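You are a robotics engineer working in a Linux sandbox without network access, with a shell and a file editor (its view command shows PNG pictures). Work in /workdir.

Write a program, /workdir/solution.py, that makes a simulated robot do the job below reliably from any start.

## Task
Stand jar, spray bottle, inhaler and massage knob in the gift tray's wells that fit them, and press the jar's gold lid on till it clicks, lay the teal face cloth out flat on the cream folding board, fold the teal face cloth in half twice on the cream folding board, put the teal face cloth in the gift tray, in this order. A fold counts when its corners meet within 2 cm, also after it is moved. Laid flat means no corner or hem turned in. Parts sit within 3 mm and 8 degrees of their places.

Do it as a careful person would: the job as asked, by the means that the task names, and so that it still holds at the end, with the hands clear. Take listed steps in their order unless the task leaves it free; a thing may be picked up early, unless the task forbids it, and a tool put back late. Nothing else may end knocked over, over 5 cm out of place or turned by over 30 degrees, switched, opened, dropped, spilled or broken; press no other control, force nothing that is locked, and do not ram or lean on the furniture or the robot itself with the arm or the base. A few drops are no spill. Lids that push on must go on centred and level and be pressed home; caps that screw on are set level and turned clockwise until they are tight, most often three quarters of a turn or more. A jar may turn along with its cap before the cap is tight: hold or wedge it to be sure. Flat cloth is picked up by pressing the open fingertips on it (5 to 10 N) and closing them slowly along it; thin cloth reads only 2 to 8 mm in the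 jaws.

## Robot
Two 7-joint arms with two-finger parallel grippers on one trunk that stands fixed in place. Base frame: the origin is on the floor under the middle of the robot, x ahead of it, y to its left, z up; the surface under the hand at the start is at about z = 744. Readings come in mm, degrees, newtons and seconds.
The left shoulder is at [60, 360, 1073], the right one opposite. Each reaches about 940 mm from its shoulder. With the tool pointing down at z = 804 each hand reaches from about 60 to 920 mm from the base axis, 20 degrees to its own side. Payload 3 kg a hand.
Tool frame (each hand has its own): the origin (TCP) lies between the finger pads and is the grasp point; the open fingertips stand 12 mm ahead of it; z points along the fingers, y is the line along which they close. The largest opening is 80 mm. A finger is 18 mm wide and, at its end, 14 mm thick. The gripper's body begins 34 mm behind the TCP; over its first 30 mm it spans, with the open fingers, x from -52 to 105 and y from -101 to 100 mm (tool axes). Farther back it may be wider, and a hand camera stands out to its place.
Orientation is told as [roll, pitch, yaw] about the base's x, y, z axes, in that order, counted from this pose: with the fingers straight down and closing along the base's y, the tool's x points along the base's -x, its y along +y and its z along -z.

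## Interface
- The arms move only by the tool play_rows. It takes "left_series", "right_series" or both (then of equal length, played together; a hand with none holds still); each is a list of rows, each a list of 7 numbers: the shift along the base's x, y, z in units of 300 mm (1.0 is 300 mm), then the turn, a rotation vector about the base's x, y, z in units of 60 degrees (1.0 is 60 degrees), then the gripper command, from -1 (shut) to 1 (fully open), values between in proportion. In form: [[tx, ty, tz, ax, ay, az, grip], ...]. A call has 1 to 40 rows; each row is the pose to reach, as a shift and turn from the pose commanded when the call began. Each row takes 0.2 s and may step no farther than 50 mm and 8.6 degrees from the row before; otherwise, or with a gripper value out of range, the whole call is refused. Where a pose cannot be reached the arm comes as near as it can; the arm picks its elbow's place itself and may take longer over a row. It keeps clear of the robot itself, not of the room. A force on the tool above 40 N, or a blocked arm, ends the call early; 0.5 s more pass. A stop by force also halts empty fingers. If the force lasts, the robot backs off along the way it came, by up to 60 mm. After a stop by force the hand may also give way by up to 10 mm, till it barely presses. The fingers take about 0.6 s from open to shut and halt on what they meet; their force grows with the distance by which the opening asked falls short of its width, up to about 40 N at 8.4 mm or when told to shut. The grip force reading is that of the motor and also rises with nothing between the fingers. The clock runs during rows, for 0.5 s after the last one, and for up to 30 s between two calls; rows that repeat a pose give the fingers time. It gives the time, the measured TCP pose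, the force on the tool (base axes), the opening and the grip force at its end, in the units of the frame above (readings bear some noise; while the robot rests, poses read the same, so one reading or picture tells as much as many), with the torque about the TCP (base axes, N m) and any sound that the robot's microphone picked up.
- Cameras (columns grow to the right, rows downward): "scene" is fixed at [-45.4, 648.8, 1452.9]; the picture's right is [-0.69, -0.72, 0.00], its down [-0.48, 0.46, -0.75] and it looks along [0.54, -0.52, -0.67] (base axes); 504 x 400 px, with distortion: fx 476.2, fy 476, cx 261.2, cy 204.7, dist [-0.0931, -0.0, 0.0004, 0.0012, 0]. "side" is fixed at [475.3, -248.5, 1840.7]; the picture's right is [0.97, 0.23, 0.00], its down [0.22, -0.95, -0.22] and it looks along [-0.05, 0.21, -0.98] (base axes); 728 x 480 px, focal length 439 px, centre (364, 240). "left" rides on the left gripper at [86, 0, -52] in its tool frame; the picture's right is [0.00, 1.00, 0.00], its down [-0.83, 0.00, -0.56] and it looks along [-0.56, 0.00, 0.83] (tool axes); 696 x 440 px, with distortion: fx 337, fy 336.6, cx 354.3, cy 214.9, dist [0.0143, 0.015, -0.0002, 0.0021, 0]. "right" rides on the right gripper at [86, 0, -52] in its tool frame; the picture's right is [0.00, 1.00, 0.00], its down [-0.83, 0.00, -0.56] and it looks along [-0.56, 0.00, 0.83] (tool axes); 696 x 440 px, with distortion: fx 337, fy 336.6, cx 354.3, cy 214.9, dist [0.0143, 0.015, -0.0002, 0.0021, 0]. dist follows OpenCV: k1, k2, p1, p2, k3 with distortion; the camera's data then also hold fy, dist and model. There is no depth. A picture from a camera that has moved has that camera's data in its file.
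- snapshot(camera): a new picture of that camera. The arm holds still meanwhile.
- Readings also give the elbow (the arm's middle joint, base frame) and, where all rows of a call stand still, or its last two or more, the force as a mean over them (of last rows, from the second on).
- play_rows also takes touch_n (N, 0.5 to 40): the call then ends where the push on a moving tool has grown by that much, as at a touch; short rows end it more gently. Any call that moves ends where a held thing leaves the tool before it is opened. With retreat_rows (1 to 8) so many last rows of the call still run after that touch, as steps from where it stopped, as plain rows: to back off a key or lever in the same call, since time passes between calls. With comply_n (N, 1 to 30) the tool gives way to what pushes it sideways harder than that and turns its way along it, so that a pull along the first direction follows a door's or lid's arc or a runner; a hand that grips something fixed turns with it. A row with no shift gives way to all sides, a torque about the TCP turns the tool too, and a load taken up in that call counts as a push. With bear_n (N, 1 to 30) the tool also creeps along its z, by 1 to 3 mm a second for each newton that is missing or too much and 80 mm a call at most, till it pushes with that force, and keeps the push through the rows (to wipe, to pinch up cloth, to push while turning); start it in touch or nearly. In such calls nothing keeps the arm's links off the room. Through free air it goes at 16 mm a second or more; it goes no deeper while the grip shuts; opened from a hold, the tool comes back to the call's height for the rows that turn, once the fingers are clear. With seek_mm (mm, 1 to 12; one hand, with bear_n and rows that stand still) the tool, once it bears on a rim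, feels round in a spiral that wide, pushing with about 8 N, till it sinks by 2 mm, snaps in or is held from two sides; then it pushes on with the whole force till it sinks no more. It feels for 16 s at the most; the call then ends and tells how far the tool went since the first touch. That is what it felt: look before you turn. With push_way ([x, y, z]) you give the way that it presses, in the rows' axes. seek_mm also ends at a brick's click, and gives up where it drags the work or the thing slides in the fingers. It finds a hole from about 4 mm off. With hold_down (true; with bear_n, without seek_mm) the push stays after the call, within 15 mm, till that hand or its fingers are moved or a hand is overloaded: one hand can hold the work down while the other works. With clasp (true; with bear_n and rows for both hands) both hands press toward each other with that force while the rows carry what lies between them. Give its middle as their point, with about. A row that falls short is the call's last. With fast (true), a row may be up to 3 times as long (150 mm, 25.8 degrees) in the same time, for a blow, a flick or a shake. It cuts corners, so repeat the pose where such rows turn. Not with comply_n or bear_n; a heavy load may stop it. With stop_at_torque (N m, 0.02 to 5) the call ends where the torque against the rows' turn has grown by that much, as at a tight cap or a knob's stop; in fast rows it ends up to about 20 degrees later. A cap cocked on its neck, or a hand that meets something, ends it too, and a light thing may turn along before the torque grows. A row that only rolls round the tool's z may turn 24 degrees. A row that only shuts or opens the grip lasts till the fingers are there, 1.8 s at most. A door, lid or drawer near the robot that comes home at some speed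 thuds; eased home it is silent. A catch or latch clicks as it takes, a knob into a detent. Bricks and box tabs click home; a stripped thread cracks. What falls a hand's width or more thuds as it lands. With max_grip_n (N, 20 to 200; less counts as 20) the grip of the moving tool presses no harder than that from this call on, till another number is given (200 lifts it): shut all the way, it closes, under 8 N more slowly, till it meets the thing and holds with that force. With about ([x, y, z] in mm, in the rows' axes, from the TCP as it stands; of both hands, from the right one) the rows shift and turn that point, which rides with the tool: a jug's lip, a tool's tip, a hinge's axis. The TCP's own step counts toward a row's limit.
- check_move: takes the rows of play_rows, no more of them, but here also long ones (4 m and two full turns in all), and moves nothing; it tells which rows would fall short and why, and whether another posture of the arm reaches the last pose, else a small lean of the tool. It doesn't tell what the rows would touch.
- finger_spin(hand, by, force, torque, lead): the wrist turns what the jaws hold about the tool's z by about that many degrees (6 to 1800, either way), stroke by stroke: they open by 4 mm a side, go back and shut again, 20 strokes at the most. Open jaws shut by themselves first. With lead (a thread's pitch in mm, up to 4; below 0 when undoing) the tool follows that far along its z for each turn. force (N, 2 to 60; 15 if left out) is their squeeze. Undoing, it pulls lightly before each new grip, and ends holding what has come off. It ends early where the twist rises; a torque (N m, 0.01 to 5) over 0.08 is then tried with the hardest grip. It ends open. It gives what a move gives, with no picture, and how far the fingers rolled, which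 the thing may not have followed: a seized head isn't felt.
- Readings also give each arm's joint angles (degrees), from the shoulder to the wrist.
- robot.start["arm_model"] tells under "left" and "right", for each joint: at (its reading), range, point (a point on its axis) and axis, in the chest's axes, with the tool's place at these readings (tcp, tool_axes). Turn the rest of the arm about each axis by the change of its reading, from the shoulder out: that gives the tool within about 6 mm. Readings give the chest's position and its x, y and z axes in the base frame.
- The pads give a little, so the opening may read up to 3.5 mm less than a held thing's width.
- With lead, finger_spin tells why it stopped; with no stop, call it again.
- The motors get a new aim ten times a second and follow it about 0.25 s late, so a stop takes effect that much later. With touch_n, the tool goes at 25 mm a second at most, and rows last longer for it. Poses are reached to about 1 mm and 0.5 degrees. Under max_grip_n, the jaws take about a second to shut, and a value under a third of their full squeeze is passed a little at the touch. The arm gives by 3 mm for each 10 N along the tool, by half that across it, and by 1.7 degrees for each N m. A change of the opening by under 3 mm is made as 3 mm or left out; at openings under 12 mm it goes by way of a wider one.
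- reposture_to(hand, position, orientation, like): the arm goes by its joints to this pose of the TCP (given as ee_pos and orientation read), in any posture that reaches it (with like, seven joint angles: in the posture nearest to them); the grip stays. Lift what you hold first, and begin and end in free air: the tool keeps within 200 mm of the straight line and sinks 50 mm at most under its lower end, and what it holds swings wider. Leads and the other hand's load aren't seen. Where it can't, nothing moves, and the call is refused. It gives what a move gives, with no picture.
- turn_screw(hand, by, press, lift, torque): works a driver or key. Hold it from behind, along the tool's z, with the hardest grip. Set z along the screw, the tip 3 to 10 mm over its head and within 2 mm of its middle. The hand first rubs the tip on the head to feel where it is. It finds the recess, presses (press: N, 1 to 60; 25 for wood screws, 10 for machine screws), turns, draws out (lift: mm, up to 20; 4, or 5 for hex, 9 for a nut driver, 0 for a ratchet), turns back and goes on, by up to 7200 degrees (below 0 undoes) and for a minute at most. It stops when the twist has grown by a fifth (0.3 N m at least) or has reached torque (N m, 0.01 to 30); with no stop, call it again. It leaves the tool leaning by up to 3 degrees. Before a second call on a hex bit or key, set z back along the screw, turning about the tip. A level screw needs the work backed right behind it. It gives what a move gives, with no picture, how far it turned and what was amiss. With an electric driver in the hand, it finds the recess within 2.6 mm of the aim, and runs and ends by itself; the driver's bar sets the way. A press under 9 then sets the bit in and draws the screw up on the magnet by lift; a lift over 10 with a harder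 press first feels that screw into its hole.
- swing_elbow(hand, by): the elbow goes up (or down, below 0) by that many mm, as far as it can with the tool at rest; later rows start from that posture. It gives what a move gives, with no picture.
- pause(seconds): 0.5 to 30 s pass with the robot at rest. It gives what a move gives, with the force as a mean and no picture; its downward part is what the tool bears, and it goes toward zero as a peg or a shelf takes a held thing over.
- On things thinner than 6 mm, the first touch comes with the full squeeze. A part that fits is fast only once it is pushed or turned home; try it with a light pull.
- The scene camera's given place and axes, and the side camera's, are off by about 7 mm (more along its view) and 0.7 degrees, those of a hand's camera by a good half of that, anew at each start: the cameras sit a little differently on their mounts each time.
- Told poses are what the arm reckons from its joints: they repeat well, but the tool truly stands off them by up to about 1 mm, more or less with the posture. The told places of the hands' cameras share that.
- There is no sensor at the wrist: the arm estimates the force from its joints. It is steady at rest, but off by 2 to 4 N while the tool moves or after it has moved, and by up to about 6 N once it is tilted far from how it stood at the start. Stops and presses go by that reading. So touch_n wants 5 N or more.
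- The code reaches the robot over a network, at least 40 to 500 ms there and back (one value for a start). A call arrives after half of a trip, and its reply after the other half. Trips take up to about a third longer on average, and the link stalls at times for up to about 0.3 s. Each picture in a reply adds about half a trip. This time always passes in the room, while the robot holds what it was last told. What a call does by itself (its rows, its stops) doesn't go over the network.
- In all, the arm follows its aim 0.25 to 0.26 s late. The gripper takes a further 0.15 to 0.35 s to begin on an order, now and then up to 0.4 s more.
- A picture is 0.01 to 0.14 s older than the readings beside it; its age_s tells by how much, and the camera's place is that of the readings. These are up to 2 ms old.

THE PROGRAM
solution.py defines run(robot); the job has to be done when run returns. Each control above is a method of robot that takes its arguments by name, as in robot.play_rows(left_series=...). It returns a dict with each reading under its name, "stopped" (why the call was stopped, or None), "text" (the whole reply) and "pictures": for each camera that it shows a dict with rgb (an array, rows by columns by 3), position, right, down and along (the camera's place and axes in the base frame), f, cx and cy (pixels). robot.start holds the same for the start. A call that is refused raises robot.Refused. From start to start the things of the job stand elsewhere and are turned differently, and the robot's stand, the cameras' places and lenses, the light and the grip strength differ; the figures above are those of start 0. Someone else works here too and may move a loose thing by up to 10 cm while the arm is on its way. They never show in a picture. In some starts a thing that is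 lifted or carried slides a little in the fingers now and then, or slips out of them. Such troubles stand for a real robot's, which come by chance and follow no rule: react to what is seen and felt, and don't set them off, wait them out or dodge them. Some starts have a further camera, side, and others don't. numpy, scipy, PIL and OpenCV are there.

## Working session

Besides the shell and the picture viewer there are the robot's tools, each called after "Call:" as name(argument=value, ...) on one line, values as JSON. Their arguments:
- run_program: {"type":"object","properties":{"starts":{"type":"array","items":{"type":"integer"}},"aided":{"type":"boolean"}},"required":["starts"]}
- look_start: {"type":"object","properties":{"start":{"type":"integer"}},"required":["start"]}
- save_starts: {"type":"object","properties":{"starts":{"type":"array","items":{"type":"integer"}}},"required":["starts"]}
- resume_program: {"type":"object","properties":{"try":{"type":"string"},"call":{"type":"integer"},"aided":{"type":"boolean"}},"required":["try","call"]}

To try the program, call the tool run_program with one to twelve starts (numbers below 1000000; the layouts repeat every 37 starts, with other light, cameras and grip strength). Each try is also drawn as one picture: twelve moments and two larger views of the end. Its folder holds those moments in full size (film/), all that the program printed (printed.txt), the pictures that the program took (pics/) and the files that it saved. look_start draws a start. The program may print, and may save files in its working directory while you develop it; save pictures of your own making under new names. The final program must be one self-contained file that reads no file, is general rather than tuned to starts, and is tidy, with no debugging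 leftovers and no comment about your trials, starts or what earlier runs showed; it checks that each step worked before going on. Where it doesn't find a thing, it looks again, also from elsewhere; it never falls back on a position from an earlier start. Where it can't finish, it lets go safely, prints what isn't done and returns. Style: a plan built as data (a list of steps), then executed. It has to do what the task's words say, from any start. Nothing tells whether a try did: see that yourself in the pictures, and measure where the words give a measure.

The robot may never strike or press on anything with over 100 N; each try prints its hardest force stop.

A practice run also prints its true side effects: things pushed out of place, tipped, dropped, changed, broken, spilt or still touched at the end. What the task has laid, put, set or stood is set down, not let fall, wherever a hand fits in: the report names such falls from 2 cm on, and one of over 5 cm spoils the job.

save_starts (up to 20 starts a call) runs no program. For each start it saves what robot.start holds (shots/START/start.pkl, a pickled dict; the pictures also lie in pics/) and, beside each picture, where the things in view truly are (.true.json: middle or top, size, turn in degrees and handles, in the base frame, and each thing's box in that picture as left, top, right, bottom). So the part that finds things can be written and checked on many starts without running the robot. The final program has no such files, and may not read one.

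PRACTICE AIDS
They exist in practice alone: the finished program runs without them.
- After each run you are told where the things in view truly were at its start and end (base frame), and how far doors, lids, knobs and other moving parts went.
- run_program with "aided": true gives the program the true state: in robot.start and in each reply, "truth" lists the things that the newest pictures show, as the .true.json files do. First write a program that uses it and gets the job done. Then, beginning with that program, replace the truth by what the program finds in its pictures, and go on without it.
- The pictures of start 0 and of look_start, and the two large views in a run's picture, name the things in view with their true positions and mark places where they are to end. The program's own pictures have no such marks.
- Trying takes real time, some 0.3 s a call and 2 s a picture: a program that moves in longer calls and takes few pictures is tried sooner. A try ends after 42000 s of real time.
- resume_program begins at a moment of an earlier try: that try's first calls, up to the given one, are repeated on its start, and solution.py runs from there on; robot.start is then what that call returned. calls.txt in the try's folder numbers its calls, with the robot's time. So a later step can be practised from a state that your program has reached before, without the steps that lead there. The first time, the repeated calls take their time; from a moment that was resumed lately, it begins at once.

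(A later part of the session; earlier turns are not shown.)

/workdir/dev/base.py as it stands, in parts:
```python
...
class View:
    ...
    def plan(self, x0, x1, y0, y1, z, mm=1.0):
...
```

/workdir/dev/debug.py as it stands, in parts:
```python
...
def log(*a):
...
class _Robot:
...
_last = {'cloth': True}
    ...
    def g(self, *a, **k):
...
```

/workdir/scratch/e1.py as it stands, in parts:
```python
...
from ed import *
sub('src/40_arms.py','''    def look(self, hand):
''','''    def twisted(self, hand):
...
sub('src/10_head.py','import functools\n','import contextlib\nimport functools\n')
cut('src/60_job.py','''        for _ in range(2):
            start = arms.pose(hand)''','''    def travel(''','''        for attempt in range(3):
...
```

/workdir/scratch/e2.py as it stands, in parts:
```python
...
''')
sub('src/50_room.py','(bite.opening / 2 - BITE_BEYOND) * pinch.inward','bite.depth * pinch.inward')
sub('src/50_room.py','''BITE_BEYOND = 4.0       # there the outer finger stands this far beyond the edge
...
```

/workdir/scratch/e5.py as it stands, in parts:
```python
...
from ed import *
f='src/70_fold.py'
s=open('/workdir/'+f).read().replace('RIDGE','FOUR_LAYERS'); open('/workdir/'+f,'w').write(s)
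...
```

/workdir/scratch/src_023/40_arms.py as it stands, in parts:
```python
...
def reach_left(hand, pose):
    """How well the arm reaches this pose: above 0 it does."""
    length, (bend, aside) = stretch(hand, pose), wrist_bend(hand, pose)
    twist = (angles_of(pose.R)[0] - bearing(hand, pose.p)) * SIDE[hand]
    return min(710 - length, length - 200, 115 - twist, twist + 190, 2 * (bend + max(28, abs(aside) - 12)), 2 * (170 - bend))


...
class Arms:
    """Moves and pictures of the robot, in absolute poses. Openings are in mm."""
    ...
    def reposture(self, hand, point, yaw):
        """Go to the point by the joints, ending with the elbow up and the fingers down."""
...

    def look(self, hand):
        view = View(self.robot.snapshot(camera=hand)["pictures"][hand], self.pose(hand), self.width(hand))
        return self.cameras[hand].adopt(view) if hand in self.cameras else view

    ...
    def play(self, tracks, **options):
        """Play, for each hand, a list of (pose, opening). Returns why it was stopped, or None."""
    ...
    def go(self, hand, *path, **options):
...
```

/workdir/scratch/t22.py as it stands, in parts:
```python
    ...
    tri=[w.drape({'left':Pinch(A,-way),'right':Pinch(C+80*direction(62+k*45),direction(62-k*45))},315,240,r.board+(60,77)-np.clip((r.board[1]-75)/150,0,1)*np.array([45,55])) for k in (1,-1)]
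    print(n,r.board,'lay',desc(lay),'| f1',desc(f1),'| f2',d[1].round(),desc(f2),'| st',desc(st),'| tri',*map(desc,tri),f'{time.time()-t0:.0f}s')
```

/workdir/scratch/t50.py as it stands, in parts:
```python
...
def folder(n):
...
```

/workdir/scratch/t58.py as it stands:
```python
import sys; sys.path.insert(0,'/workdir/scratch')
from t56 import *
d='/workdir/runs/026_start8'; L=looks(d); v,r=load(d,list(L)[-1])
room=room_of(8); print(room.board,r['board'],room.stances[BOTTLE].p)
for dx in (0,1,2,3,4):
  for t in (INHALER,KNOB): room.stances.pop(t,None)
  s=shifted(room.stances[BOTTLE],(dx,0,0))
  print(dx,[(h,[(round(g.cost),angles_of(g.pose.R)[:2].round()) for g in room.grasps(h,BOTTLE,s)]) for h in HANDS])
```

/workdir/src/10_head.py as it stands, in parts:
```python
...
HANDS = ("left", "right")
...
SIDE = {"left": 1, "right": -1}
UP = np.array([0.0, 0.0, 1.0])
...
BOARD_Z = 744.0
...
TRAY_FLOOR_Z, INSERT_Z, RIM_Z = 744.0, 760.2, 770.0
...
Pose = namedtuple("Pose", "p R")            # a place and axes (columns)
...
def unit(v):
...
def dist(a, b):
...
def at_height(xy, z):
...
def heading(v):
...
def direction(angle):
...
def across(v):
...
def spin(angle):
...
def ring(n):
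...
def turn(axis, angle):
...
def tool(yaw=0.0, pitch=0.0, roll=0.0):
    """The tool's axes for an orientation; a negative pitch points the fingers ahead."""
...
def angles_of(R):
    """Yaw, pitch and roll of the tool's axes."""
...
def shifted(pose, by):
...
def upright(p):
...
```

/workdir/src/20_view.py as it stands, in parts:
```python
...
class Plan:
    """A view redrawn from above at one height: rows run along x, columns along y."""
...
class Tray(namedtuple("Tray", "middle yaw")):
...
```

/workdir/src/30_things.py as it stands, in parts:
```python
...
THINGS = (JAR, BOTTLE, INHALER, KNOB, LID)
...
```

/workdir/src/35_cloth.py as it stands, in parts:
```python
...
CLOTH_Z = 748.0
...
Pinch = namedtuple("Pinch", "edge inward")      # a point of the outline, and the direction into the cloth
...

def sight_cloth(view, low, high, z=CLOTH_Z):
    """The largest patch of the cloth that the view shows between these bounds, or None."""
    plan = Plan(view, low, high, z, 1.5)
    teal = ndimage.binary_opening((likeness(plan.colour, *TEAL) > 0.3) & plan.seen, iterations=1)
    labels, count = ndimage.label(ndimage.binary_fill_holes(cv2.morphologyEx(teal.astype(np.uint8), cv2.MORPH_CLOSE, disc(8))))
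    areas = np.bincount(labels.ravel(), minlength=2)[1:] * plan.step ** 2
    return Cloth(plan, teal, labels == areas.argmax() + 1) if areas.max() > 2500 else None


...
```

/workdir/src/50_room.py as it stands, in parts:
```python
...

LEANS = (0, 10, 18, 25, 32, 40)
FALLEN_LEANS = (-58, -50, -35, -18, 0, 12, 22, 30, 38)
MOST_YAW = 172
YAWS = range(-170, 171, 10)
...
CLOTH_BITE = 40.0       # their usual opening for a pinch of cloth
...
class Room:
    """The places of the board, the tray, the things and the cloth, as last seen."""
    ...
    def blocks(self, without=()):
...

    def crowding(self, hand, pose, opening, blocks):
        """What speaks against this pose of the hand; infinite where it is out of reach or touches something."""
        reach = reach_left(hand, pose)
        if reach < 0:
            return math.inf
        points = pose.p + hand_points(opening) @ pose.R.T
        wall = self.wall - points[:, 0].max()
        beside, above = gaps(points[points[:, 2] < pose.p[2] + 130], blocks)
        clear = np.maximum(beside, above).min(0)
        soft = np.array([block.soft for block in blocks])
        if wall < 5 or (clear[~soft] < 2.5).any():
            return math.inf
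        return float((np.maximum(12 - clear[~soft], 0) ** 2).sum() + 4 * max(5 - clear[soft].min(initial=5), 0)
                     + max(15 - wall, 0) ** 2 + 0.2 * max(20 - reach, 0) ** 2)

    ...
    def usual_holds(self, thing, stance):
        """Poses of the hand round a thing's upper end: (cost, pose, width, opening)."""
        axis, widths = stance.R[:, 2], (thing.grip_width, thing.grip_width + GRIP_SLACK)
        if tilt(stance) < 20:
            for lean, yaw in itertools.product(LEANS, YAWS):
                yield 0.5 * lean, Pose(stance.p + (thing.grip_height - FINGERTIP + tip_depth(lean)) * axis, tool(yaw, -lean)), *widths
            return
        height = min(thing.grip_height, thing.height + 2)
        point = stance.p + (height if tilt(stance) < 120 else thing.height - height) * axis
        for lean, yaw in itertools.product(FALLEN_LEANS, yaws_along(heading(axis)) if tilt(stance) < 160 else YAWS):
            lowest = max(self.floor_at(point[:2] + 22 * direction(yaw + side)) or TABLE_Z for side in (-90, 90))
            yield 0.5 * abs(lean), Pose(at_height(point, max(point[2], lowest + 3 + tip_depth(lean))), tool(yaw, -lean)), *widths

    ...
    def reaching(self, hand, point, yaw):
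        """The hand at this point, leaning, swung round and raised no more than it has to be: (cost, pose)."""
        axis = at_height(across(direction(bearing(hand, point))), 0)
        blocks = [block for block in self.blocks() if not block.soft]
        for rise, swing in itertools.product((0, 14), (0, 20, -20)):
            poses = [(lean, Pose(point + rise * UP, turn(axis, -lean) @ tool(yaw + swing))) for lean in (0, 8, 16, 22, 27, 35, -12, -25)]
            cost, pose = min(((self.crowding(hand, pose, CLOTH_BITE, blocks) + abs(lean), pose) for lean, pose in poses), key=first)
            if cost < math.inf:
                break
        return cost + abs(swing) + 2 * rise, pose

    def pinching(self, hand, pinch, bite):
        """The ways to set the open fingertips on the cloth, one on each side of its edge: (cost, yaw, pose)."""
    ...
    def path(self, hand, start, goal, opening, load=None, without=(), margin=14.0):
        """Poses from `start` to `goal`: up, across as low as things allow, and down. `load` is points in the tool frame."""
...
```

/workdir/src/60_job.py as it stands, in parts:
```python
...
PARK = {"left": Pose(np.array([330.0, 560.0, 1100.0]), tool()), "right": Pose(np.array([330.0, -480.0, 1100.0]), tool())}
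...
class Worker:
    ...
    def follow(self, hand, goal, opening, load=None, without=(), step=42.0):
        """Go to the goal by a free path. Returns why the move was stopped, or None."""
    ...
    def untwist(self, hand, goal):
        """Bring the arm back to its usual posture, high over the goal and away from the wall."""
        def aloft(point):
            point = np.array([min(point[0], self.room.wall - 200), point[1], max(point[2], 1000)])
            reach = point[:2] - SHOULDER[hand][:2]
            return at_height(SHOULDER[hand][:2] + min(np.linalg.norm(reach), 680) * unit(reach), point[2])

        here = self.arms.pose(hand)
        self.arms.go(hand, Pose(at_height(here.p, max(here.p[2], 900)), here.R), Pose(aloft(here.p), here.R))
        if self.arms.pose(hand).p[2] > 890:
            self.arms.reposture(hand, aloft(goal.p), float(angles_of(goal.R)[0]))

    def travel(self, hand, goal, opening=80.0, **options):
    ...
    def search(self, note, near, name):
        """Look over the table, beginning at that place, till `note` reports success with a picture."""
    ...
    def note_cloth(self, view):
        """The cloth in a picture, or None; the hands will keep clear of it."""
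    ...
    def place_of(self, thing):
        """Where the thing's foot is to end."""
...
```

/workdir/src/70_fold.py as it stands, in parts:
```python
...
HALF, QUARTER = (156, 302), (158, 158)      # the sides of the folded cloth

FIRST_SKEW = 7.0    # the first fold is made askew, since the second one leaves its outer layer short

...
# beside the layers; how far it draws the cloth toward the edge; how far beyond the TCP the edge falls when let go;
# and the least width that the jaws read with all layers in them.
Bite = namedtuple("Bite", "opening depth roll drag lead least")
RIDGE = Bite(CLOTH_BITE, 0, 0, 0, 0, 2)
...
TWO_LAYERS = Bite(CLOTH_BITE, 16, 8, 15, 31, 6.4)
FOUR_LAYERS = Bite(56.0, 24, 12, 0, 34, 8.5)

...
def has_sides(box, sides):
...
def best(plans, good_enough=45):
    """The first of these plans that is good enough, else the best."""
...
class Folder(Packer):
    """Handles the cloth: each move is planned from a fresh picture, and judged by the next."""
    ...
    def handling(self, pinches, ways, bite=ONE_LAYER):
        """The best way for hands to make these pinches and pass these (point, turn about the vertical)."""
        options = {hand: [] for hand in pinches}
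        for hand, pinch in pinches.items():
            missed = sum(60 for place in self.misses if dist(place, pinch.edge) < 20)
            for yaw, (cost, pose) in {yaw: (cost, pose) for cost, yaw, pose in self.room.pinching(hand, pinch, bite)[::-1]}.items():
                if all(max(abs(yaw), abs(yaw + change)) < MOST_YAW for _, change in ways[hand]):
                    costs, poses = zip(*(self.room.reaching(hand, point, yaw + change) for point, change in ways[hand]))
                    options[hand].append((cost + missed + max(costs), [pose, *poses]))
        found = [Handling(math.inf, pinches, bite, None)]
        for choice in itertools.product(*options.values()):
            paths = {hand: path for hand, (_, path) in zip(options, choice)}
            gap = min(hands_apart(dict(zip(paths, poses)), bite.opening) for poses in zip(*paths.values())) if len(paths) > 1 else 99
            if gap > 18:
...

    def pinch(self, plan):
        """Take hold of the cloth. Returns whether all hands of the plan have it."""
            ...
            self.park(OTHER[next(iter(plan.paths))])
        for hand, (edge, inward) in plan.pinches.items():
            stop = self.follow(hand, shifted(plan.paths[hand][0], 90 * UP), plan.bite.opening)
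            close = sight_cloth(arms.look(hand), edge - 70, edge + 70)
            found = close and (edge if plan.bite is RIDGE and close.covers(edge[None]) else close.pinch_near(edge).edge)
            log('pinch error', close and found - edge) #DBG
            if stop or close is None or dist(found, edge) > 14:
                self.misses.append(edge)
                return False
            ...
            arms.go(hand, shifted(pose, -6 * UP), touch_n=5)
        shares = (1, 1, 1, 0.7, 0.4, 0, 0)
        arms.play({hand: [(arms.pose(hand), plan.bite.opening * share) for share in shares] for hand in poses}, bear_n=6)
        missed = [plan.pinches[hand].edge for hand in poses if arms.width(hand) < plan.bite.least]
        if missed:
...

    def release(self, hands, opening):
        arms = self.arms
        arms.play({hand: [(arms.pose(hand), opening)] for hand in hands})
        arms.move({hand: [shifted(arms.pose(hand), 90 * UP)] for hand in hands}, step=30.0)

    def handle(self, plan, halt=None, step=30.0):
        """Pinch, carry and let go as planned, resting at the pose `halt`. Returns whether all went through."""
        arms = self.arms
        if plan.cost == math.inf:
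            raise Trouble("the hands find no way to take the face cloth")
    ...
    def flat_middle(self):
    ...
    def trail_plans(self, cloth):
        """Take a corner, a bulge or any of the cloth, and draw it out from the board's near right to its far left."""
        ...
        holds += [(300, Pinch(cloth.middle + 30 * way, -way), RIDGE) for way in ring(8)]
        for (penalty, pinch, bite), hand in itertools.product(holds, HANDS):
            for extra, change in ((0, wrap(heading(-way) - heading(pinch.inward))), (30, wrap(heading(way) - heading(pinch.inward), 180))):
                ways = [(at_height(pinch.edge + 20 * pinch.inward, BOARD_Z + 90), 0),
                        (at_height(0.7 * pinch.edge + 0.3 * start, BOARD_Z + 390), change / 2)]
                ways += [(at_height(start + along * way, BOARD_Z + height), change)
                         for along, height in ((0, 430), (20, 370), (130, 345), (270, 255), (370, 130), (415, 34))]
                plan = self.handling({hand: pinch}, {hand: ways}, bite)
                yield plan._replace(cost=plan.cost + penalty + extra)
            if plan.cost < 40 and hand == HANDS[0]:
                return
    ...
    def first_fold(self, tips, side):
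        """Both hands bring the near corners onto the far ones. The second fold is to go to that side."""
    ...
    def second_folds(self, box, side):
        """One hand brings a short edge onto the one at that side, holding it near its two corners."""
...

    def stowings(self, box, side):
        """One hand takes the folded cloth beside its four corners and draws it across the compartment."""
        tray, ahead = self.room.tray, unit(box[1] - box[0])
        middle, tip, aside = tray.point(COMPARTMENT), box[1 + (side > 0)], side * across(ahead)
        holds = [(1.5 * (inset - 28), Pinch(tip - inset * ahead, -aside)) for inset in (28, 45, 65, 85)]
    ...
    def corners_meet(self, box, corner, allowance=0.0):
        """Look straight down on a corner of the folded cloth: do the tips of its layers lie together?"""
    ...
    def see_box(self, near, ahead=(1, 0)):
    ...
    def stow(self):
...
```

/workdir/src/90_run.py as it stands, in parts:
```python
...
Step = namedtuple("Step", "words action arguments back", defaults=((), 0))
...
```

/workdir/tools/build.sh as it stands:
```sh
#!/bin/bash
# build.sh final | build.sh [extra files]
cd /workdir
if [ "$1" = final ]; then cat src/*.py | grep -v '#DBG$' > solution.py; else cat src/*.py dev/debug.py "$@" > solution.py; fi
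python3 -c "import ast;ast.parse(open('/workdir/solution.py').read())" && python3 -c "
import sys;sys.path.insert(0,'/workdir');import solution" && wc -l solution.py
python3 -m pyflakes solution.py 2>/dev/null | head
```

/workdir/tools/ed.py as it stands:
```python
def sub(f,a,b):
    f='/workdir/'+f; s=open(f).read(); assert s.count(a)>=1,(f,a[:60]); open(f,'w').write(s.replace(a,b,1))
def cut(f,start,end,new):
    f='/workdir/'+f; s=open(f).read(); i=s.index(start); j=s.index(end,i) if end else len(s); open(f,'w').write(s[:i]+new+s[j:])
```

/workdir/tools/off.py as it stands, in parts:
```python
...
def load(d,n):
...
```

```bash
cd /workdir; python3 - <<'E'
import sys; sys.path.insert(0,'tools')
from ed import *
f='src/50_room.py'
sub(f,"LEANS = (0, 10, 18, 25, 32, 40)","LEANS = (0, 10, 18, 25, 32, 40, 46)")
sub(f,'''            for lean, yaw in itertools.product(LEANS, YAWS):
                yield 0.5 * lean, Pose(stance.p + (thing''','''            foot = stance.p - (np.clip(stance.p[0] + 27 - self.wall, 0, 6), 0, 0)
            for lean, yaw in itertools.product(LEANS, YAWS):
                yield 0.5 * lean, Pose(foot + (thing''')
sub(f,"if wall < 5 or","if wall < 4 or")
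E
python3 scratch/t58.py
cat > scratch/t59.py <<'E'
import re,glob,numpy as np
S={'L':np.array([60,360.]),'R':np.array([60,-360.])}
def seg(p,a,b):
    t=np.clip((p-a)@(b-a)/((b-a)@(b-a)),0,1); return np.linalg.norm(a+t*(b-a)-p)
o=[]
for f in glob.glob('/workdir/runs/02[36]_*/log.txt')+glob.glob('/workdir/runs/014_*/log.txt'):
    for l in open(f):
        if "'bear_n': 6" in l and ' L [' in l and ' R [' in l:
            p={h:np.array([float(x),float(y)]) for h,x,y in re.findall(r' ([LR]) \[([-\d.]+), ([-\d.]+),',l)}
            o.append((round(seg(p['R'],S['L'],p['L'])),round(seg(p['L'],S['R'],p['R'])),re.findall(r'\[[-\d.]+, [-\d.]+, ([-\d.]+)\] w',l)))
print(len(o),sorted(o,key=lambda a:min(a[:2]))[:14])
E
python3 scratch/t59.py
```

```text
[622. 125.] [622.82 124.24] [829. 387. 740.]
0 [('left', [(103, array([  0., -32.])), (29, array([  0., -40.]))]), ('right', [])]
1 [('left', [(122, array([  0., -32.])), (36, array([  0., -40.]))]), ('right', [])]
2 [('left', [(45, array([  0., -40.]))]), ('right', [])]
3 [('left', [(56, array([  0., -40.]))]), ('right', [])]
4 [('left', [(69, array([  0., -40.]))]), ('right', [])]
203 [(59, 221, ['-5.2', '43.7']), (108, 203, ['-55.1', '35.6']), (137, 189, ['-88.9', '115.4']), (137, 208, ['-15.1', '69.5']), (137, 221, ['-10.4', '41.5']), (139, 224, ['-45.1', '23.5']), (139, 270, ['-152.3', '-30.0']), (141, 251, ['-55.2', '64.9']), (141, 281, ['-25.2', '94.9']), (146, 201, ['-109.0', '-14.8']), (155, 251, ['-139.7', '85.6']), (155, 264, ['-125.0', '104.7']), (156, 255, ['21.8', '71.4']), (164, 251, ['-143.9', '-45.4'])]
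```

```bash
cd /workdir; cat scratch/t50.py | head -20; cat > scratch/t60.py <<'E'
import sys; sys.path.insert(0,'/workdir/tools')
from off import *
def folder_at(run,n):
    v,r=load('/workdir/runs/'+run,n); w=Folder.__new__(Folder); w.room=room=Room(r['board']); room.tray=Tray(*r['tray']); w.misses=[]; w.placed=set(THINGS); w.side=r['extra'].get('side')
    for t in THINGS: room.stances[t]=upright(w.place_of(t))
    w.cloth=w.note_cloth(v); return w,v,r
if __name__=='__main__':
  for run,n in (('026_start1',399),('026_start11',513),('026_start22',310)):
    w,v,r=folder_at(run,n); room=w.room
    t0=time.time(); ps=sorted(w.trail_plans(w.cloth),key=first); print(run,[round(p.cost) for p in ps[:5] if p.cost<1e9],time.time()-t0)
    for way in ring(8)[:4]:
        p=Pinch(w.cloth.middle+30*way,-way); print([(h,[(round(c),round(y)) for c,y,_ in room.pinching(h,p,RIDGE)[:2]]) for h in HANDS])
    start,way=room.board+(-175,-140),direction(62)
    print([room.reaching('right',at_height(start+a*way,BOARD_Z+h),0)[0] for a,h in ((0, 430), (20, 370), (130, 345), (270, 255), (370, 130), (415, 34))])
E
python3 scratch/t60.py
```

```text
import sys; sys.path.insert(0,'/workdir/tools')
from off import *
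class Dummy: start={}
def folder(n):
    f=Folder(Dummy()); f.room=room_of(n); f.placed=set(THINGS); f.room.stances={t:upright(f.place_of(t)) for t in THINGS}; return f
if __name__=='__main__':
  for n in range(37):
    f=folder(n); m=f.flat_middle(); h=148
    out=[]
    for dx in (0,-15,12):
        box=m+(dx,0)+np.array([(0,-h),(h-10,-h),(h-10,h),(0,h)])
        ends=box[1:3]+45*unit(box[0]-box[1]); s=''
        for hand,(edge,target) in itertools.product(HANDS,(ends,ends[::-1])):
            plan=f.turn_over({hand:Pinch(edge,unit(target-edge))},{hand:target},TWO_LAYERS,36)
            s+=f'{plan.cost:4.0f}'
        for edge,target in (ends,ends[::-1]):
            half=box+np.where(((box-box.mean(0))@(target-edge)<0)[:,None],(target-edge)/2,0)
            s+=f' s{f.stowing(half,unit(target-edge)).cost:4.0f}'
        out.append(s)
    print(n,f.room.board,(f.room.tray.middle-f.room.board).round(),round(f.room.tray.yaw),' | '.join(out),flush=True)
026_start1 [] 2.396773338317871
[('left', []), ('right', [])]
[('left', []), ('right', [(95, -45), (116, -45)])]
[('left', []), ('right', [(92, 0), (120, 0)])]
[('left', []), ('right', [(88, 45), (116, 45)])]
[0.0, 0.0, 0.0, 8.0, 35.0, inf]
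026_start11 [] 2.59002947807312
[('left', []), ('right', [(90, -90), (90, 90)])]
[('left', []), ('right', [(94, -45), (94, 135)])]
[('left', []), ('right', [(95, 0), (115, 0)])]
[('left', []), ('right', [(120, 45), (123, 45)])]
[0.0, 0.0, 0.0, 8.0, 35.0, inf]
026_start22 [] 2.3935985565185547
[('left', []), ('right', [])]
[('left', []), ('right', [(97, -45), (97, 135)])]
[('left', [(211, -180)]), ('right', [(86, 0), (114, 0)])]
[('left', []), ('right', [(92, 45), (115, 45)])]
[0.0, 0.0, 0.0, 8.0, 35.0, inf]
```

```bash
cd /workdir; cat > scratch/t61.py <<'E'
import re,glob,ast,numpy as np
o=[]
for f in sorted(glob.glob('/workdir/runs/02[36]_*/log.txt')):
    inl=False;cur=None;c=None
    for l in open(f):
        if l.startswith('> lay_flat'): inl=True
        if l.startswith('> fold'): inl=False
        m=re.search(r'\((\[\[.*\]\]), ([\d.]+), ([\d.]+)\)',l)
        if m and ' look ' in l: c=np.array(ast.literal_eval(m.group(1)),float)
        if not inl: continue
        m=re.match(r'> handle H\((\d+),(.*)\)',l)
        if m:
            ps={h.upper():np.array([float(x),float(y)]) for h,x,y in re.findall(r'(\w)\[ *([-\d.]+) +([-\d.]+) *\]',l)}
            cur=dict(ps=ps,cost=int(m.group(1)),k={h:(int(np.linalg.norm(c[:,:2]-p,axis=1).argmin()),np.linalg.norm(c[:,:2]-p,axis=1).min()) for h,p in ps.items()},w=[],z={h:c[np.linalg.norm(c[:,:2]-p,axis=1).argmin(),2] for h,p in ps.items()}) if len(ps)==2 else None
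        if cur and l[0]=='#' and ' L [' in l and ' R [' in l:
            ws={h:(float(w),float(g)) for h,w,g in re.findall(r' ([LR]) \[[^]]*\] \[[^]]*\] w([\d.]+) g([\d.]+)',l)}
            if ws['L'][0]<30: cur['w'].append(ws)
        if l.startswith('< handle False'): cur=None
        m=re.match(r'< see_cloth Cloth\(area ([\d.]+)',l)
        if m and cur and len(cur['w'])>2:
            k=cur['k']; adj=(k['L'][0]-k['R'][0])%2==1 and max(k['L'][1],k['R'][1])<30
            o.append((adj,round(float(m.group(1))*100),[round(cur['w'][0][h][0]) for h in 'LR'],[round(cur['w'][2][h][0],1) for h in 'LR'])); cur=None
for adj in (True,False):
    print(adj,' '.join(f"{a}:{w0[0]},{w0[1]}>{w[0]:.0f},{w[1]:.0f}" for j,a,w0,w in sorted(o) if j==adj))
E
python3 scratch/t61.py
```

```text
True 33:8,8>4,5 41:27,27>0,4 43:8,8>4,7 45:8,7>7,6 48:7,7>6,6 48:8,6>4,3 51:8,7>4,7 52:4,8>4,7 53:5,8>5,4 54:7,8>6,8 57:8,7>7,6 61:7,4>6,4 64:7,9>4,9 71:4,4>4,4 71:7,8>7,6 85:7,4>7,4 87:4,8>4,8 90:7,4>6,4 90:8,6>3,5 93:4,4>4,3 96:5,4>4,4 96:6,4>4,4 97:7,7>5,6 98:7,5>7,5 100:4,4>4,4 100:4,5>4,5 100:5,7>4,4 100:5,7>5,6 100:5,9>5,4 100:6,3>6,3 100:6,6>4,4 100:6,6>4,6 100:6,6>6,6 100:6,7>5,4 100:6,7>6,5 100:6,8>4,6 100:7,4>7,4 100:7,4>7,4 100:7,4>7,4 100:7,4>7,4 100:7,7>5,4 100:7,7>7,6 100:7,8>4,4 100:7,8>5,7 100:7,8>6,4 100:7,8>7,4 100:7,8>7,4 100:8,3>4,3 100:8,4>4,4 100:8,6>6,6 100:8,8>4,4 100:8,8>6,4 100:8,8>7,6 100:9,9>8,8 100:28,18>0,0 101:5,8>5,4 101:5,8>5,4 101:6,6>6,6 101:6,7>6,7 101:7,7>4,6 101:7,8>4,6 101:7,8>7,4 101:7,8>7,7 101:8,8>4,7 101:8,9>4,6 101:12,5>12,5 102:5,4>5,4
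False 32:4,8>4,7 34:12,8>12,8 35:6,8>3,7 35:9,7>8,4 36:3,7>3,6 37:4,7>4,7 37:5,8>4,7 37:7,8>7,4 37:7,10>7,9 38:6,7>6,4 40:7,10>7,9 40:9,5>8,5 40:9,10>8,9 41:6,6>6,5 41:7,8>4,7 42:4,4>4,3 43:9,6>8,6 44:7,2>7,2 44:8,7>4,4 45:4,7>4,6 45:7,6>4,6 45:7,7>7,4 47:4,5>4,5 47:7,8>6,4 48:6,7>7,7 48:6,8>5,4 50:7,8>6,8 51:5,6>4,5 51:8,8>8,8 52:7,9>4,8 53:7,9>8,8 54:7,6>7,6 54:7,7>4,7 54:8,7>7,6 55:5,6>5,5 55:7,8>7,8 55:9,7>8,6 55:9,7>8,5 56:6,6>5,5 56:8,7>6,4 57:6,8>4,8 57:7,7>7,6 57:7,8>7,6 57:8,9>4,8 57:9,8>8,8 57:9,9>7,9 58:7,7>4,4 59:6,9>5,8 59:7,8>6,5 59:8,8>4,7 64:4,9>4,8 64:7,8>6,7 66:7,6>7,6 67:7,8>4,7 69:11,9>5,7 70:7,7>6,4 71:8,5>7,5 72:4,4>4,4 73:8,5>4,5 74:7,6>6,4 75:7,8>6,7 78:4,8>4,4 80:5,5>5,5 80:6,8>4,8 80:7,8>6,8 82:6,4>6,4 82:8,6>8,6 83:8,7>8,7 85:6,7>6,7 86:6,6>5,5 90:8,7>8,6 95:8,7>4,6
```

```bash
cd /workdir; python3 - <<'E'
import sys; sys.path.insert(0,'tools')
from ed import *
f='src/35_cloth.py'
sub(f,'def sight_cloth(view, low, high, z=CLOTH_Z):','def sight_cloth(view, low, high, least=2500):')
sub(f,'plan = Plan(view, low, high, z, 1.5)','plan = Plan(view, low, high, CLOTH_Z, 1.5)')
sub(f,'if areas.max() > 2500 else','if areas.max() > least else')
f='src/70_fold.py'
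sub(f,'FIRST_SKEW = 7.0 ','FIRST_SKEW = 10.0')
sub(f,'''# and the least width that the jaws read with all layers in them.
Bite = namedtuple("Bite", "opening depth roll drag lead least")''','''# the least width that the jaws read with all layers in them; and, where the hand is to keep its slant so that the
# layers don't shear, the further roll with which it lays them down.
Bite = namedtuple("Bite", "opening depth roll drag lead least laying", defaults=(None,))''')
sub(f,'FOUR_LAYERS = Bite(56.0, 24, 12, 0, 34, 8.5)','FOUR_LAYERS = Bite(56.0, 24, 12, 0, 34, 10.2, 6)')
sub(f,'''            for yaw, (cost, pose) in {yaw: (cost, pose) for cost, yaw, pose in self.room.pinching(hand, pinch, bite)[::-1]}.items():
                if all(max(abs(yaw), abs(yaw + change)) < MOST_YAW for _, change in ways[hand]):
                    costs, poses = zip(*(self.room.reaching(hand, point, yaw + change) for point, change in ways[hand]))
                    options[hand].append((cost + missed + max(costs), [pose, *poses]))
''','''            pinchings = self.room.pinching(hand, pinch, bite)
            if bite.laying is None:
                pinchings = {yaw: (cost, yaw, pose) for cost, yaw, pose in pinchings[::-1]}.values()
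            for cost, yaw, pose in pinchings:
                if any(max(abs(yaw), abs(yaw + change)) > MOST_YAW for _, change in ways[hand]):
                    continue
                if bite.laying is None:
                    costs, poses = zip(*(self.room.reaching(hand, point, yaw + change) for point, change in ways[hand]))
                else:
                    R = turn(at_height(across(pinch.inward), 0), -bite.laying) @ pose.R
                    poses = [Pose(point, turn(UP, change) @ R) for point, change in ways[hand]]
                    costs = [self.room.crowding(hand, pose, CLOTH_BITE, self.room.hard_blocks()) for pose in poses]
                options[hand].append((cost + missed + max(costs), [pose, *poses]))
''')
sub(f,'''        for hand, (edge, inward) in plan.pinches.items():
            stop = self.follow(hand, shifted(plan.paths[hand][0], 90 * UP), plan.bite.opening)
            close = sight_cloth(arms.look(hand), edge - 70, edge + 70)
''','''        for hand in sorted(plan.paths, key=lambda hand: -dist(arms.pose(hand).p, PARK[hand].p)):
            edge, inward = plan.pinches[hand]
            if self.follow(hand, shifted(plan.paths[hand][0], 90 * UP), plan.bite.opening):
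                self.misses += 4 * [edge]
                return False
            close = sight_cloth(arms.look(hand), edge - 70, edge + 70, 400)
''')
sub(f,'if stop or close is None or dist(found, edge) > 14:','if close is None or dist(found, edge) > 16:')
sub(f,'''        shares = (1, 1, 1, 0.7, 0.4, 0, 0)
        arms.play({hand: [(arms.pose(hand), plan.bite.opening * share) for share in shares] for hand in poses}, bear_n=6)
''','''        for shares in ((1, 1, 1, 0.7, 0.4, 0, 0), (0, 0), (0, 0)):
            if not arms.play({hand: [(arms.pose(hand), plan.bite.opening * share) for share in shares] for hand in poses}, bear_n=6):
                break
''')
sub(f,'''        for (penalty, pinch, bite), hand in itertools.product(holds, HANDS):
''','''        for (penalty, pinch, bite), hand, share in itertools.product(holds, HANDS, (1.0, 0.7)):
            if share < 1 and plan.cost < math.inf:
                continue
''')
sub(f,'''(at_height(start + along * way, BOARD_Z + height), change)''','''(at_height(start + share * along * way, BOARD_Z + height), change)''')
sub(f,'''                yield plan._replace(cost=plan.cost + penalty + extra)
            if plan.cost < 40 and hand == HANDS[0]:''','''                yield plan._replace(cost=plan.cost + penalty + extra + 400 * (1 - share))
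            if plan.cost < 40 and hand == HANDS[0] and share == 1:''')
f='src/50_room.py'
sub(f,'''    def crowding(''','''    def hard_blocks(self):
        return [block for block in self.blocks() if not block.soft]

    def crowding(''')
sub(f,"        blocks = [block for block in self.blocks() if not block.soft]\n        for rise","        blocks = self.hard_blocks()\n        for rise")
E
cat > dev/stuck.py <<'E'

def run(robot):
    r=_Robot(robot); a=Arms(r)
    def stick():
        a.reading=r.reposture_to(hand='left',position=[370,275,860],orientation=[4,0,-130],like=[108,-24,-112,162,-72,22,-65])
        a.go('left',Pose(np.array([370.5,273,780.]),tool(-130,0,4)))
        a.go('left',Pose(np.array([370.5,273,765.]),tool(-130,0,4)))
        return a.go('left',Pose(np.array([370.,277,850.]),tool(-130,0,0)))
    a.go('right',PARK['right'])
    for k in range(3):
        log('STICK',stick(),a.reading['left_elbow'])
        here=a.pose('left')
        for nm,row in dict(up=[0,0,.3,0,0,0],x=[.2,0,.3,0,0,0],y=[0,.2,.3,0,0,0],my=[0,-.2,.3,0,0,0],yaw=[0,0,.3,0,0,.6],xx=[.3,0,0,0,0,0]).items():
            log(nm,r.check_move(left_series=[row+[1]])['text'][:200])
        try:
            if k==0: a.reading=r.swing_elbow(hand='left',by=60)
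            if k==1: a.reading=r.swing_elbow(hand='left',by=-60)
            if k==2: a.reading=r.reposture_to(hand='left',position=[450,275,1000],orientation=[0,0,0],like=[10,10,0,115,0,55,0])
        except r.Refused: pass
        log('AFTER',a.reading['left_elbow'],a.go('left',Pose(np.array([370.,277,950.]),a.pose('left').R)))
E
tools/build.sh dev/stuck.py; python3 scratch/t60.py | grep ^026
```

```text
2267 solution.py
026_start1 [429, 459, 515, 517, 519] 3.686027765274048
026_start11 [519, 521, 523, 523, 523] 3.665759801864624
026_start22 [412, 442, 512, 514, 516] 3.4894866943359375
```

Call:
run_program(starts=[13], aided=true)

```text
start 13: the program crashed; ended at 4 s after 2 calls; force stops 0; side effects: none; picture: runs/027_start13/film.png
truly, at the start (base frame, mm): brown gift tray middle [472.0, -170.0, 755.0], turned -95.0 degrees; green balm jar middle [687.0, 493.0, 759.0], turned 131.0 degrees; sealed spray bottle middle [617.0, 592.0, 779.0], turned -99.0 degrees; white inhaler stick middle [606.0, 460.0, 773.0], turned 42.0 degrees; wooden massage knob middle [493.0, 643.0, 769.0], turned 71.0 degrees; gold lid middle [480.0, 383.0, 748.0], turned 116.0 degrees; teal face cloth middle [390.0, 529.0, 763.0], its own corners [[492.0, 547.0, 752.0], [400.0, 472.0, 743.0], [418.0, 429.0, 746.0], [443.0, 617.0, 744.0]], 24% lying open; cream folding board top [522.0, 175.0, 744.0], turned -90.0 degrees; gift tray top [440.0, -167.0, 744.0], turned -95.0 degrees
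truly, at the end (base frame, mm): brown gift tray middle [472.0, -170.0, 755.0], turned -95.0 degrees; green balm jar middle [687.0, 493.0, 759.0], turned 131.0 degrees; sealed spray bottle middle [617.0, 592.0, 779.0], turned -99.0 degrees; white inhaler stick middle [606.0, 460.0, 773.0], turned 42.0 degrees; wooden massage knob middle [493.0, 643.0, 769.0], turned 71.0 degrees; gold lid middle [480.0, 383.0, 748.0], turned 116.0 degrees; teal face cloth middle [390.0, 529.0, 763.0], its own corners [[492.0, 547.0, 752.0], [400.0, 472.0, 743.0], [418.0, 429.0, 746.0], [443.0, 617.0, 744.0]], 24% lying open; cream folding board top [522.0, 175.0, 744.0], turned -90.0 degrees; gift tray top [440.0, -167.0, 744.0], turned -95.0 degrees; purple roll-on box middle [379.0, -453.0, 781.0], turned 0.0 degrees; yellow balm box middle [375.0, -521.0, 781.0], turned 0.0 degrees; blue spray box middle [375.0, -385.0, 781.0], turned 0.0 degrees; red inhaler box middle [379.0, -589.0, 781.0], turned 0.0 degrees; carton leaflet middle [644.0, -535.0, 873.0], turned -90.0 degrees; small brown order carton left bottom flap middle [323.0, -740.0, 748.0], turned to 0.0 degrees (shut 90.0, open 0.0); small brown order carton left wall middle [410.0, -740.0, 748.0], turned to 2.0 degrees (shut 90.0, open 0.0)
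truly, parts that move: small brown order carton left wall turns from 90 (shut) to 0 (open) degrees: 2 at the start, 2 to 2 on the way, 2 at the end; small brown order carton left bottom flap turns from 90 (shut) to 0 (open) degrees: 0 at the start, 0 to 0 on the way, 0 at the end
Traceback (most recent call last):
  File "solution.py", line 2258, in run
    log('STICK',stick(),a.reading['left_elbow'])
                ~~~~~^^
  File "solution.py", line 2252, in stick
    a.reading=r.reposture_to(hand='left',position=[370,275,860],orientation=[4,0,-130],like=[108,-24,-112,162,-72,22,-65])
              ~~~~~~~~~~~~~~^^^^^^^^^^^^^^^^^^^^^^^^^^^^^^^^^^^^^^^^^^^^^^^^^^^^^^^^^^^^^^^^^^^^^^^^^^^^^^^^^^^^^^^^^^^^^^
  File "solution.py", line 2187, in call
    try: r = getattr(s.r, name)(**kw)
             ~~~~~~~~~~~~~~~~~~^^^^^^
Refused: it found no way there; nothing moved
```

```bash
cd /workdir; sed -E 's/ w[0-9.]+ g[0-9.]+ F\[[^]]*\]//g; s/\.[0-9]\b//g; s/ hand out of reach, approached as far as the arm can//; s/\[[0-9]+ \+[0-9]+s\]//; s/ +/ /g; s/, /,/g' runs/027_start13/log.txt | grep -v "check_move" | cut -c1-260 | head -50
```

```text
#1 16 R [330,-479,1099] [0,-0,0] J[12,-56,-29,155,-24,79,0] 
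REFUSED reposture_to it found no way there; nothing moved
```

```bash
cd /workdir; python3 - <<'E'
import sys; sys.path.insert(0,'tools')
from ed import *
sub('dev/stuck.py',"""        a.reading=r.reposture_to(hand='left',position=[370,275,860],orientation=[4,0,-130],like=[108,-24,-112,162,-72,22,-65])
""","""        a.go('left',Pose(np.array([521.6,174.8,1114.]),tool(0,22)))
        with contextlib.suppress(r.Refused): a.reading=r.reposture_to(hand='left',position=[521.6,174.8,1114],orientation=[0,22,0],like=[78,6,-61,106,11,92,14])
        a.go('left',Pose(np.array([370.5,275,850.]),tool(-130,0,4)))
""")
E
tools/build.sh dev/stuck.py
```

```text
2269 solution.py
```

Call:
run_program(starts=[13], aided=true)

```text
start 13: the program ran to its end; ended at 64 s after 43 calls; force stops 0; side effects: none; picture: runs/028_start13/film.png
truly, at the start (base frame, mm): brown gift tray middle [472.0, -170.0, 755.0], turned -95.0 degrees; green balm jar middle [687.0, 493.0, 759.0], turned 131.0 degrees; sealed spray bottle middle [617.0, 592.0, 779.0], turned -99.0 degrees; white inhaler stick middle [606.0, 460.0, 773.0], turned 42.0 degrees; wooden massage knob middle [493.0, 643.0, 769.0], turned 71.0 degrees; gold lid middle [480.0, 383.0, 748.0], turned 116.0 degrees; teal face cloth middle [390.0, 529.0, 763.0], its own corners [[492.0, 547.0, 752.0], [400.0, 472.0, 743.0], [418.0, 429.0, 746.0], [443.0, 617.0, 744.0]], 24% lying open; cream folding board top [522.0, 175.0, 744.0], turned -90.0 degrees; gift tray top [440.0, -167.0, 744.0], turned -95.0 degrees
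truly, at the end (base frame, mm): brown gift tray middle [472.0, -170.0, 755.0], turned -95.0 degrees; green balm jar middle [687.0, 493.0, 759.0], turned 131.0 degrees; sealed spray bottle middle [617.0, 592.0, 779.0], turned -99.0 degrees; white inhaler stick middle [606.0, 460.0, 773.0], turned 42.0 degrees; wooden massage knob middle [493.0, 643.0, 769.0], turned 71.0 degrees; gold lid middle [480.0, 383.0, 748.0], turned 116.0 degrees; teal face cloth middle [390.0, 529.0, 763.0], its own corners [[492.0, 547.0, 752.0], [400.0, 472.0, 743.0], [418.0, 429.0, 746.0], [443.0, 617.0, 744.0]], 24% lying open; cream folding board top [522.0, 175.0, 744.0], turned -90.0 degrees; gift tray top [440.0, -167.0, 744.0], turned -95.0 degrees; purple roll-on box middle [379.0, -453.0, 781.0], turned 0.0 degrees; yellow balm box middle [375.0, -521.0, 781.0], turned 0.0 degrees; blue spray box middle [375.0, -385.0, 781.0], turned 0.0 degrees; red inhaler box middle [379.0, -589.0, 781.0], turned 0.0 degrees; carton leaflet middle [644.0, -535.0, 873.0], turned -90.0 degrees; small brown order carton left bottom flap middle [323.0, -740.0, 748.0], turned to 0.0 degrees (shut 90.0, open 0.0); small brown order carton left wall middle [410.0, -740.0, 748.0], turned to 2.0 degrees (shut 90.0, open 0.0)
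truly, parts that move: small brown order carton left wall turns from 90 (shut) to 0 (open) degrees: 2 at the start, 2 to 2 on the way, 2 at the end; small brown order carton left bottom flap turns from 90 (shut) to 0 (open) degrees: 0 at the start, 0 to 0 on the way, 0 at the end
```

```bash
cd /workdir; sed -E 's/ w[0-9.]+ g[0-9.]+ F\[[^]]*\]//g; s/\.[0-9]\b//g; s/ hand out of reach, approached as far as the arm can//; s/\[[0-9]+ \+[0-9]+s\]//; s/ +/ /g; s/, /,/g' runs/028_start13/log.txt | grep -v "check_move" | cut -c1-230 | head -56
```

```text
#1 16 R [329,-480,1099] [0,-0,0] J[12,-56,-29,155,-24,78,0] 
#2 10 L [521,174,1113] [-0,22,-0] J[-6,3,25,106,6,92,19] 
#3 0 {'hand': 'left','position': [521,174,1114],'orientation': [0,22,0],'like': [78,6,-61,106,11,92,14]} L [521,174,1114] [0,22,0] J[76,6,-59,106,11,93,14] 
#4 20 L [370,275,849] [3,-0,-130] J[77,-21,-78,168,-54,22,-79] 
#5 3 L [368,272,821] [3,-0,-130] J[103,-8,-100,169,-37,8,-91] stopped in row 2 (left hand): the arm was blocked (arm near the robot's body); the commanded pose is now the measured one
#6 3 L [370,273,764] [3,0,-130] J[63,21,-30,158,89,11,-184] 
#7 4 L [370,277,849] [0,0,-129] J[138,16,-111,168,41,23,-143] 
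STICK None [67,261,1384]
up every row is in reach
x every row is in reach
y every row is in reach
my every row is in reach
yaw every row is in reach
xx every row is in reach
#14 0 {'hand': 'left','by': 60} L [370,277,849] [0,0,-129] J[144,14,-119,169,34,21,-138] ('left','row 1')
#15 4 L [369,277,950] [0,0,-129] J[145,47,-123,165,47,57,-149] 
AFTER [73,280,1388] None
#16 20 L [521,175,1113] [0,21,-0] J[91,54,-102,102,46,114,-17] 
#17 0 {'hand': 'left','position': [521,174,1114],'orientation': [0,22,0],'like': [78,6,-61,106,11,92,14]} L [521,175,1114] [-0,22,0] J[78,6,-61,106,11,93,14] 
#18 20 L [369,275,849] [4,0,-130] J[76,-19,-77,169,-53,20,-80] 
#19 3 L [370,272,780] [3,0,-130] J[160,-15,-161,162,-68,2,-64] 
#20 1 L [370,273,765] [3,0,-130] J[162,-20,-165,158,-83,2,-51] 
#21 4 L [370,277,850] [-0,-0,-130] J[68,-14,-64,168,-36,22,-91] 
STICK None [113,427,1388]
up every row is in reach
x every row is in reach
y every row is in reach
my every row is in reach
yaw every row is in reach
xx every row is in reach
#28 0 {'hand': 'left','by': -60} L [370,276,850] [0,-0,-130] J[82,-26,-82,166,-56,31,-77] ('left','row 1')
#29 4 L [369,277,950] [0,-0,-130] J[65,-48,-57,164,-48,57,-81] 
AFTER [121,497,1363] None
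#30 20 L [521,174,1113] [-0,22,0] J[64,4,-46,106,10,93,16] 
#31 0 {'hand': 'left','position': [521,174,1114],'orientation': [0,22,0],'like': [78,6,-61,106,11,92,14]} L [521,174,1114] [0,22,0] J[77,6,-60,106,11,92,15] 
#32 20 L [370,275,850] [4,0,-130] J[76,-21,-78,168,-54,22,-79] 
#33 3 L [370,272,779] [4,-0,-130] J[162,-15,-164,162,-68,1,-64] 
#34 1 L [370,274,764] [4,-0,-129] J[162,-20,-165,158,-84,2,-50] 
#35 4 L [369,276,849] [-0,0,-130] J[69,-14,-64,168,-37,22,-90] 
STICK None [113,427,1388]
up every row is in reach
x every row is in reach
y every row is in reach
my every row is in reach
yaw every row is in reach
xx every row is in reach
#42 0 {'hand': 'left','position': [450,275,1000],'orientation': [0,0,0],'like': [10,10,0,115,0,55,0]} L [449,274,999] [-0,0,-0] J[-23,-24,35,151,18,51,-2] 
#43 4 L [369,277,950] [-0,-0,-0] J[-14,-34,34,167,26,46,-4] 
AFTER [13,289,1388] None
```

```bash
cd /workdir; python3 - <<'E'
import sys; sys.path.insert(0,'tools')
from ed import *
f='src/60_job.py'
sub(f,'''        here = self.arms.pose(hand)
        self.arms.go(hand, Pose(at_height(here.p, max(here.p[2], 900)), here.R), Pose(aloft(here.p), here.R))
        if self.arms.pose(hand).p[2] > 890:
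            self.arms.reposture(hand, aloft(goal.p), float(angles_of(goal.R)[0]))
''','''        arms = self.arms
        for side_step in ((0, 0, 0), (0, 0, 0), (60, 0, 0), (20, SIDE[hand] * 60, 0), (30, 0, -20)):
            here = shifted(arms.pose(hand), side_step)
            arms.go(hand, here, Pose(at_height(here.p, max(here.p[2], 900)), here.R), Pose(aloft(here.p), here.R))
            if arms.pose(hand).p[2] > 890:
                return arms.reposture(hand, aloft(goal.p), float(angles_of(goal.R)[0]))
            arms.raise_elbow(hand)
''')
f='src/40_arms.py'
sub(f,'''    def look(self, hand):''','''    def raise_elbow(self, hand):
        with contextlib.suppress(self.robot.Refused):
            self.reading = self.robot.swing_elbow(hand=hand, by=60)

    def look(self, hand):''')
sub(f,"710 - length, length - 200, 115","710 - length, (length - 195) / 3, 115")
f='src/70_fold.py'
sub(f,'''    def stowings(self, box, side):
        """One hand takes the folded cloth beside its four corners and draws it across the compartment."""
        tray, ahead = self.room.tray, unit(box[1] - box[0])
''','''    def stowings(self, box, side):
        """One hand takes the folded cloth beside its four corners and draws it across the compartment."""
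        tray, ahead = self.room.tray, unit(box[1] - box[0])
''')
E
cat > dev/cycle.py <<'E'

# stow experiments: lift the folded cloth and lay it down again on the board, then stow it
_last.update(limit=1150)
_SETS = [(Bite(56.0, 24, 12, 0, 34, 10.2, 0), 28), (Bite(56.0, 24, 12, 0, 34, 10.2, 13), 28),
         (Bite(56.0, 24, 12, 0, 34, 10.2, 6), 75), (Bite(70.0, 31, 10, 0, 41, 10.2, 8), 40)]
def _cycles(self):
    k0 = int(abs(self.arms.robot.start['left_ee_pos'][0] * 10))
    home = None
    for k in range(k0, k0 + 6):
        bite, inset = _SETS[k % 4]
        box = self.cloth.box((1, 0)); side = self.side
        if not has_sides(box, QUARTER): return True
        if home is None: home = box.mean(0)
        ahead = unit(box[1] - box[0]); tip, aside = box[1 + (side > 0)], side * across(ahead)
        pinch = Pinch(tip - inset * ahead, -aside); offset = box.mean(0) - pinch.edge - bite.lead * pinch.inward
        change = -heading(ahead); back = spin(change) @ offset
        ways = [(at_height(box.mean(0) + share * offset, BOARD_Z + height), 0) for share, height in ((-0.6, 100), (0.6, 265))]
        ways += [(at_height(home + share * back, TRAY_FLOOR_Z + height), change)
                 for share, height in ((1.3, 265), (1.3, 215), (0.9, 165), (0, 110), (-0.8, 62), (-1, 36))]
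        plan = min((self.handling({hand: pinch}, {hand: ways}, bite) for hand in HANDS), key=first)
        if plan.cost == math.inf: continue
        log('> stow'); log('SET', k % 4, k - k0)
        self.handle(plan, halt=4, step=24.0)
        box = self.see_box(home); log('landed', spin(-change) @ (box.mean(0) - home) @ np.array([aside, ahead]).T)
        if k % 2: self.corners_meet(box, 1 + (side > 0))
        log('< stow cycle')
    return True
def _stow(self):
    log('SET', 4, 6); Folder.stow(self); return True
PLAN = PLAN[:11] + [Step('cycles', _cycles), Step('stow', _stow)]
E
cat > scratch/t62.py <<'E'
import sys; sys.path.insert(0,'/workdir/scratch')
from t50 import *
for n in (0,1,3,6,11,12,13,14,16,17,18,19,21,26,27,33):
    f=folder(n); m=f.flat_middle(); tips=m+148*np.array([(-1,-1),(1,-1),(1,1),(-1,1)])
    half = np.array([tips[:2].mean(0), tips[1], tips[2], tips[2:].mean(0)]) - 10 * unit(tips[1] - tips[0]); s=''
    for side in (-1,1):
        quarter = (half + half[[3, 2, 2, 3] if side > 0 else [0, 1, 1, 0]]) / 2 - 10 * side * unit(tips[2] - tips[1])
        t0=time.time(); st=best(f.stowings(quarter, side)); h=next(iter(st.pinches))
        s+=f" | {f.first_fold(tips, side).cost:.0f} {best(f.second_folds(half, side)).cost:.0f} {st.cost:.0f} {h[0]} "+(f"{angles_of(st.paths[h][-1].R).round()} in{(st.pinches[h].edge-quarter[1+(side>0)]).round()}" if st.paths else '')+f' {time.time()-t0:.0f}s'
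    print(n,f.room.board,s.replace('  ',' '),flush=True)
E
python3 scratch/t62.py
```

```text
0 [522.  25.]  | 1 1 3 r [ 9. 0. 18.] in[-28.  0.] 0s | 1 1 30 l [ 13. -11. -18.] in[-28.  0.] 0s
1 [722.  25.]  | 21 28 26 r [ -5. -11. 18.] in[-28.  0.] 0s | 25 122 inf l 1s
3 [672.  75.]  | 1 5 6 r [15. 0. 18.] in[-28.  0.] 0s | 12 166 44 l [ 19. -11. -18.] in[-28.  0.] 0s
6 [622.  25.]  | 1 1 44 l [-95. -11. 18.] in[-28.  0.] 0s | 1 44 2 l [ -1.  0. -18.] in[-28.  0.] 0s
11 [722.  25.]  | 19 28 42 r [ 77. -11. 18.] in[-28.  0.] 0s | 25 122 inf l 1s
12 [672. 175.]  | 24 1 37 r [ 4. -11. 18.] in[-28.  0.] 0s | 42 1 27 l [ 12. -11. -18.] in[-28.  0.] 0s
13 [522. 175.]  | 17 1 2 l [-5. 0. 18.] in[-28.  0.] 0s | 17 1 2 l [ -5.  0. -18.] in[-28.  0.] 0s
14 [572. 325.]  | 305 1 70 l [ 4.  0. -18.] in[ 0. 28.] 2s | 90 91 2 l [ 4.  0. -18.] in[-28.  0.] 1s
16 [522. 325.]  | 11 1 23 l [-3. 0. 18.] in[-28.  0.] 0s | 12 1 2 l [ -3.  0. -18.] in[-28.  0.] 0s
17 [622. 275.]  | 24 1 21 l [-98.  0. 18.] in[-28.  0.] 0s | 38 1 3 l [ -8.  0. -18.] in[-28.  0.] 0s
18 [572. 175.]  | 1 1 2 l [ 3. 0. 18.] in[-28.  0.] 0s | 1 31 2 l [ 3.  0. -18.] in[-28.  0.] 0s
19 [522. 125.]  | 8 1 26 l [ -1. -11. 18.] in[-28.  0.] 0s | 8 55 2 l [ 3.  0. -18.] in[-28.  0.] 1s
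21 [522. 225.]  | 22 1 21 l [-98.  0. 18.] in[-28.  0.] 0s | 22 1 3 l [ -8.  0. -18.] in[-28.  0.] 0s
26 [672. 275.]  | 169 1 77 l [ 1.  0. -18.] in[ 0. 28.] 1s | 108 71 2 l [ 1.  0. -18.] in[-28.  0.] 0s
27 [572. 325.]  | 24 1 71 l [ 7.  0. -18.] in[ 0. 28.] 2s | 70 31 3 l [ 7.  0. -18.] in[-28.  0.] 0s
33 [622. 225.]  | 9 1 20 l [-91.  0. 18.] in[-28.  0.] 0s | 9 1 2 l [ -1.  0. -18.] in[-28.  0.] 0s
```

```bash
cd /workdir; tools/build.sh dev/cycle.py
```

```text
2284 solution.py
```

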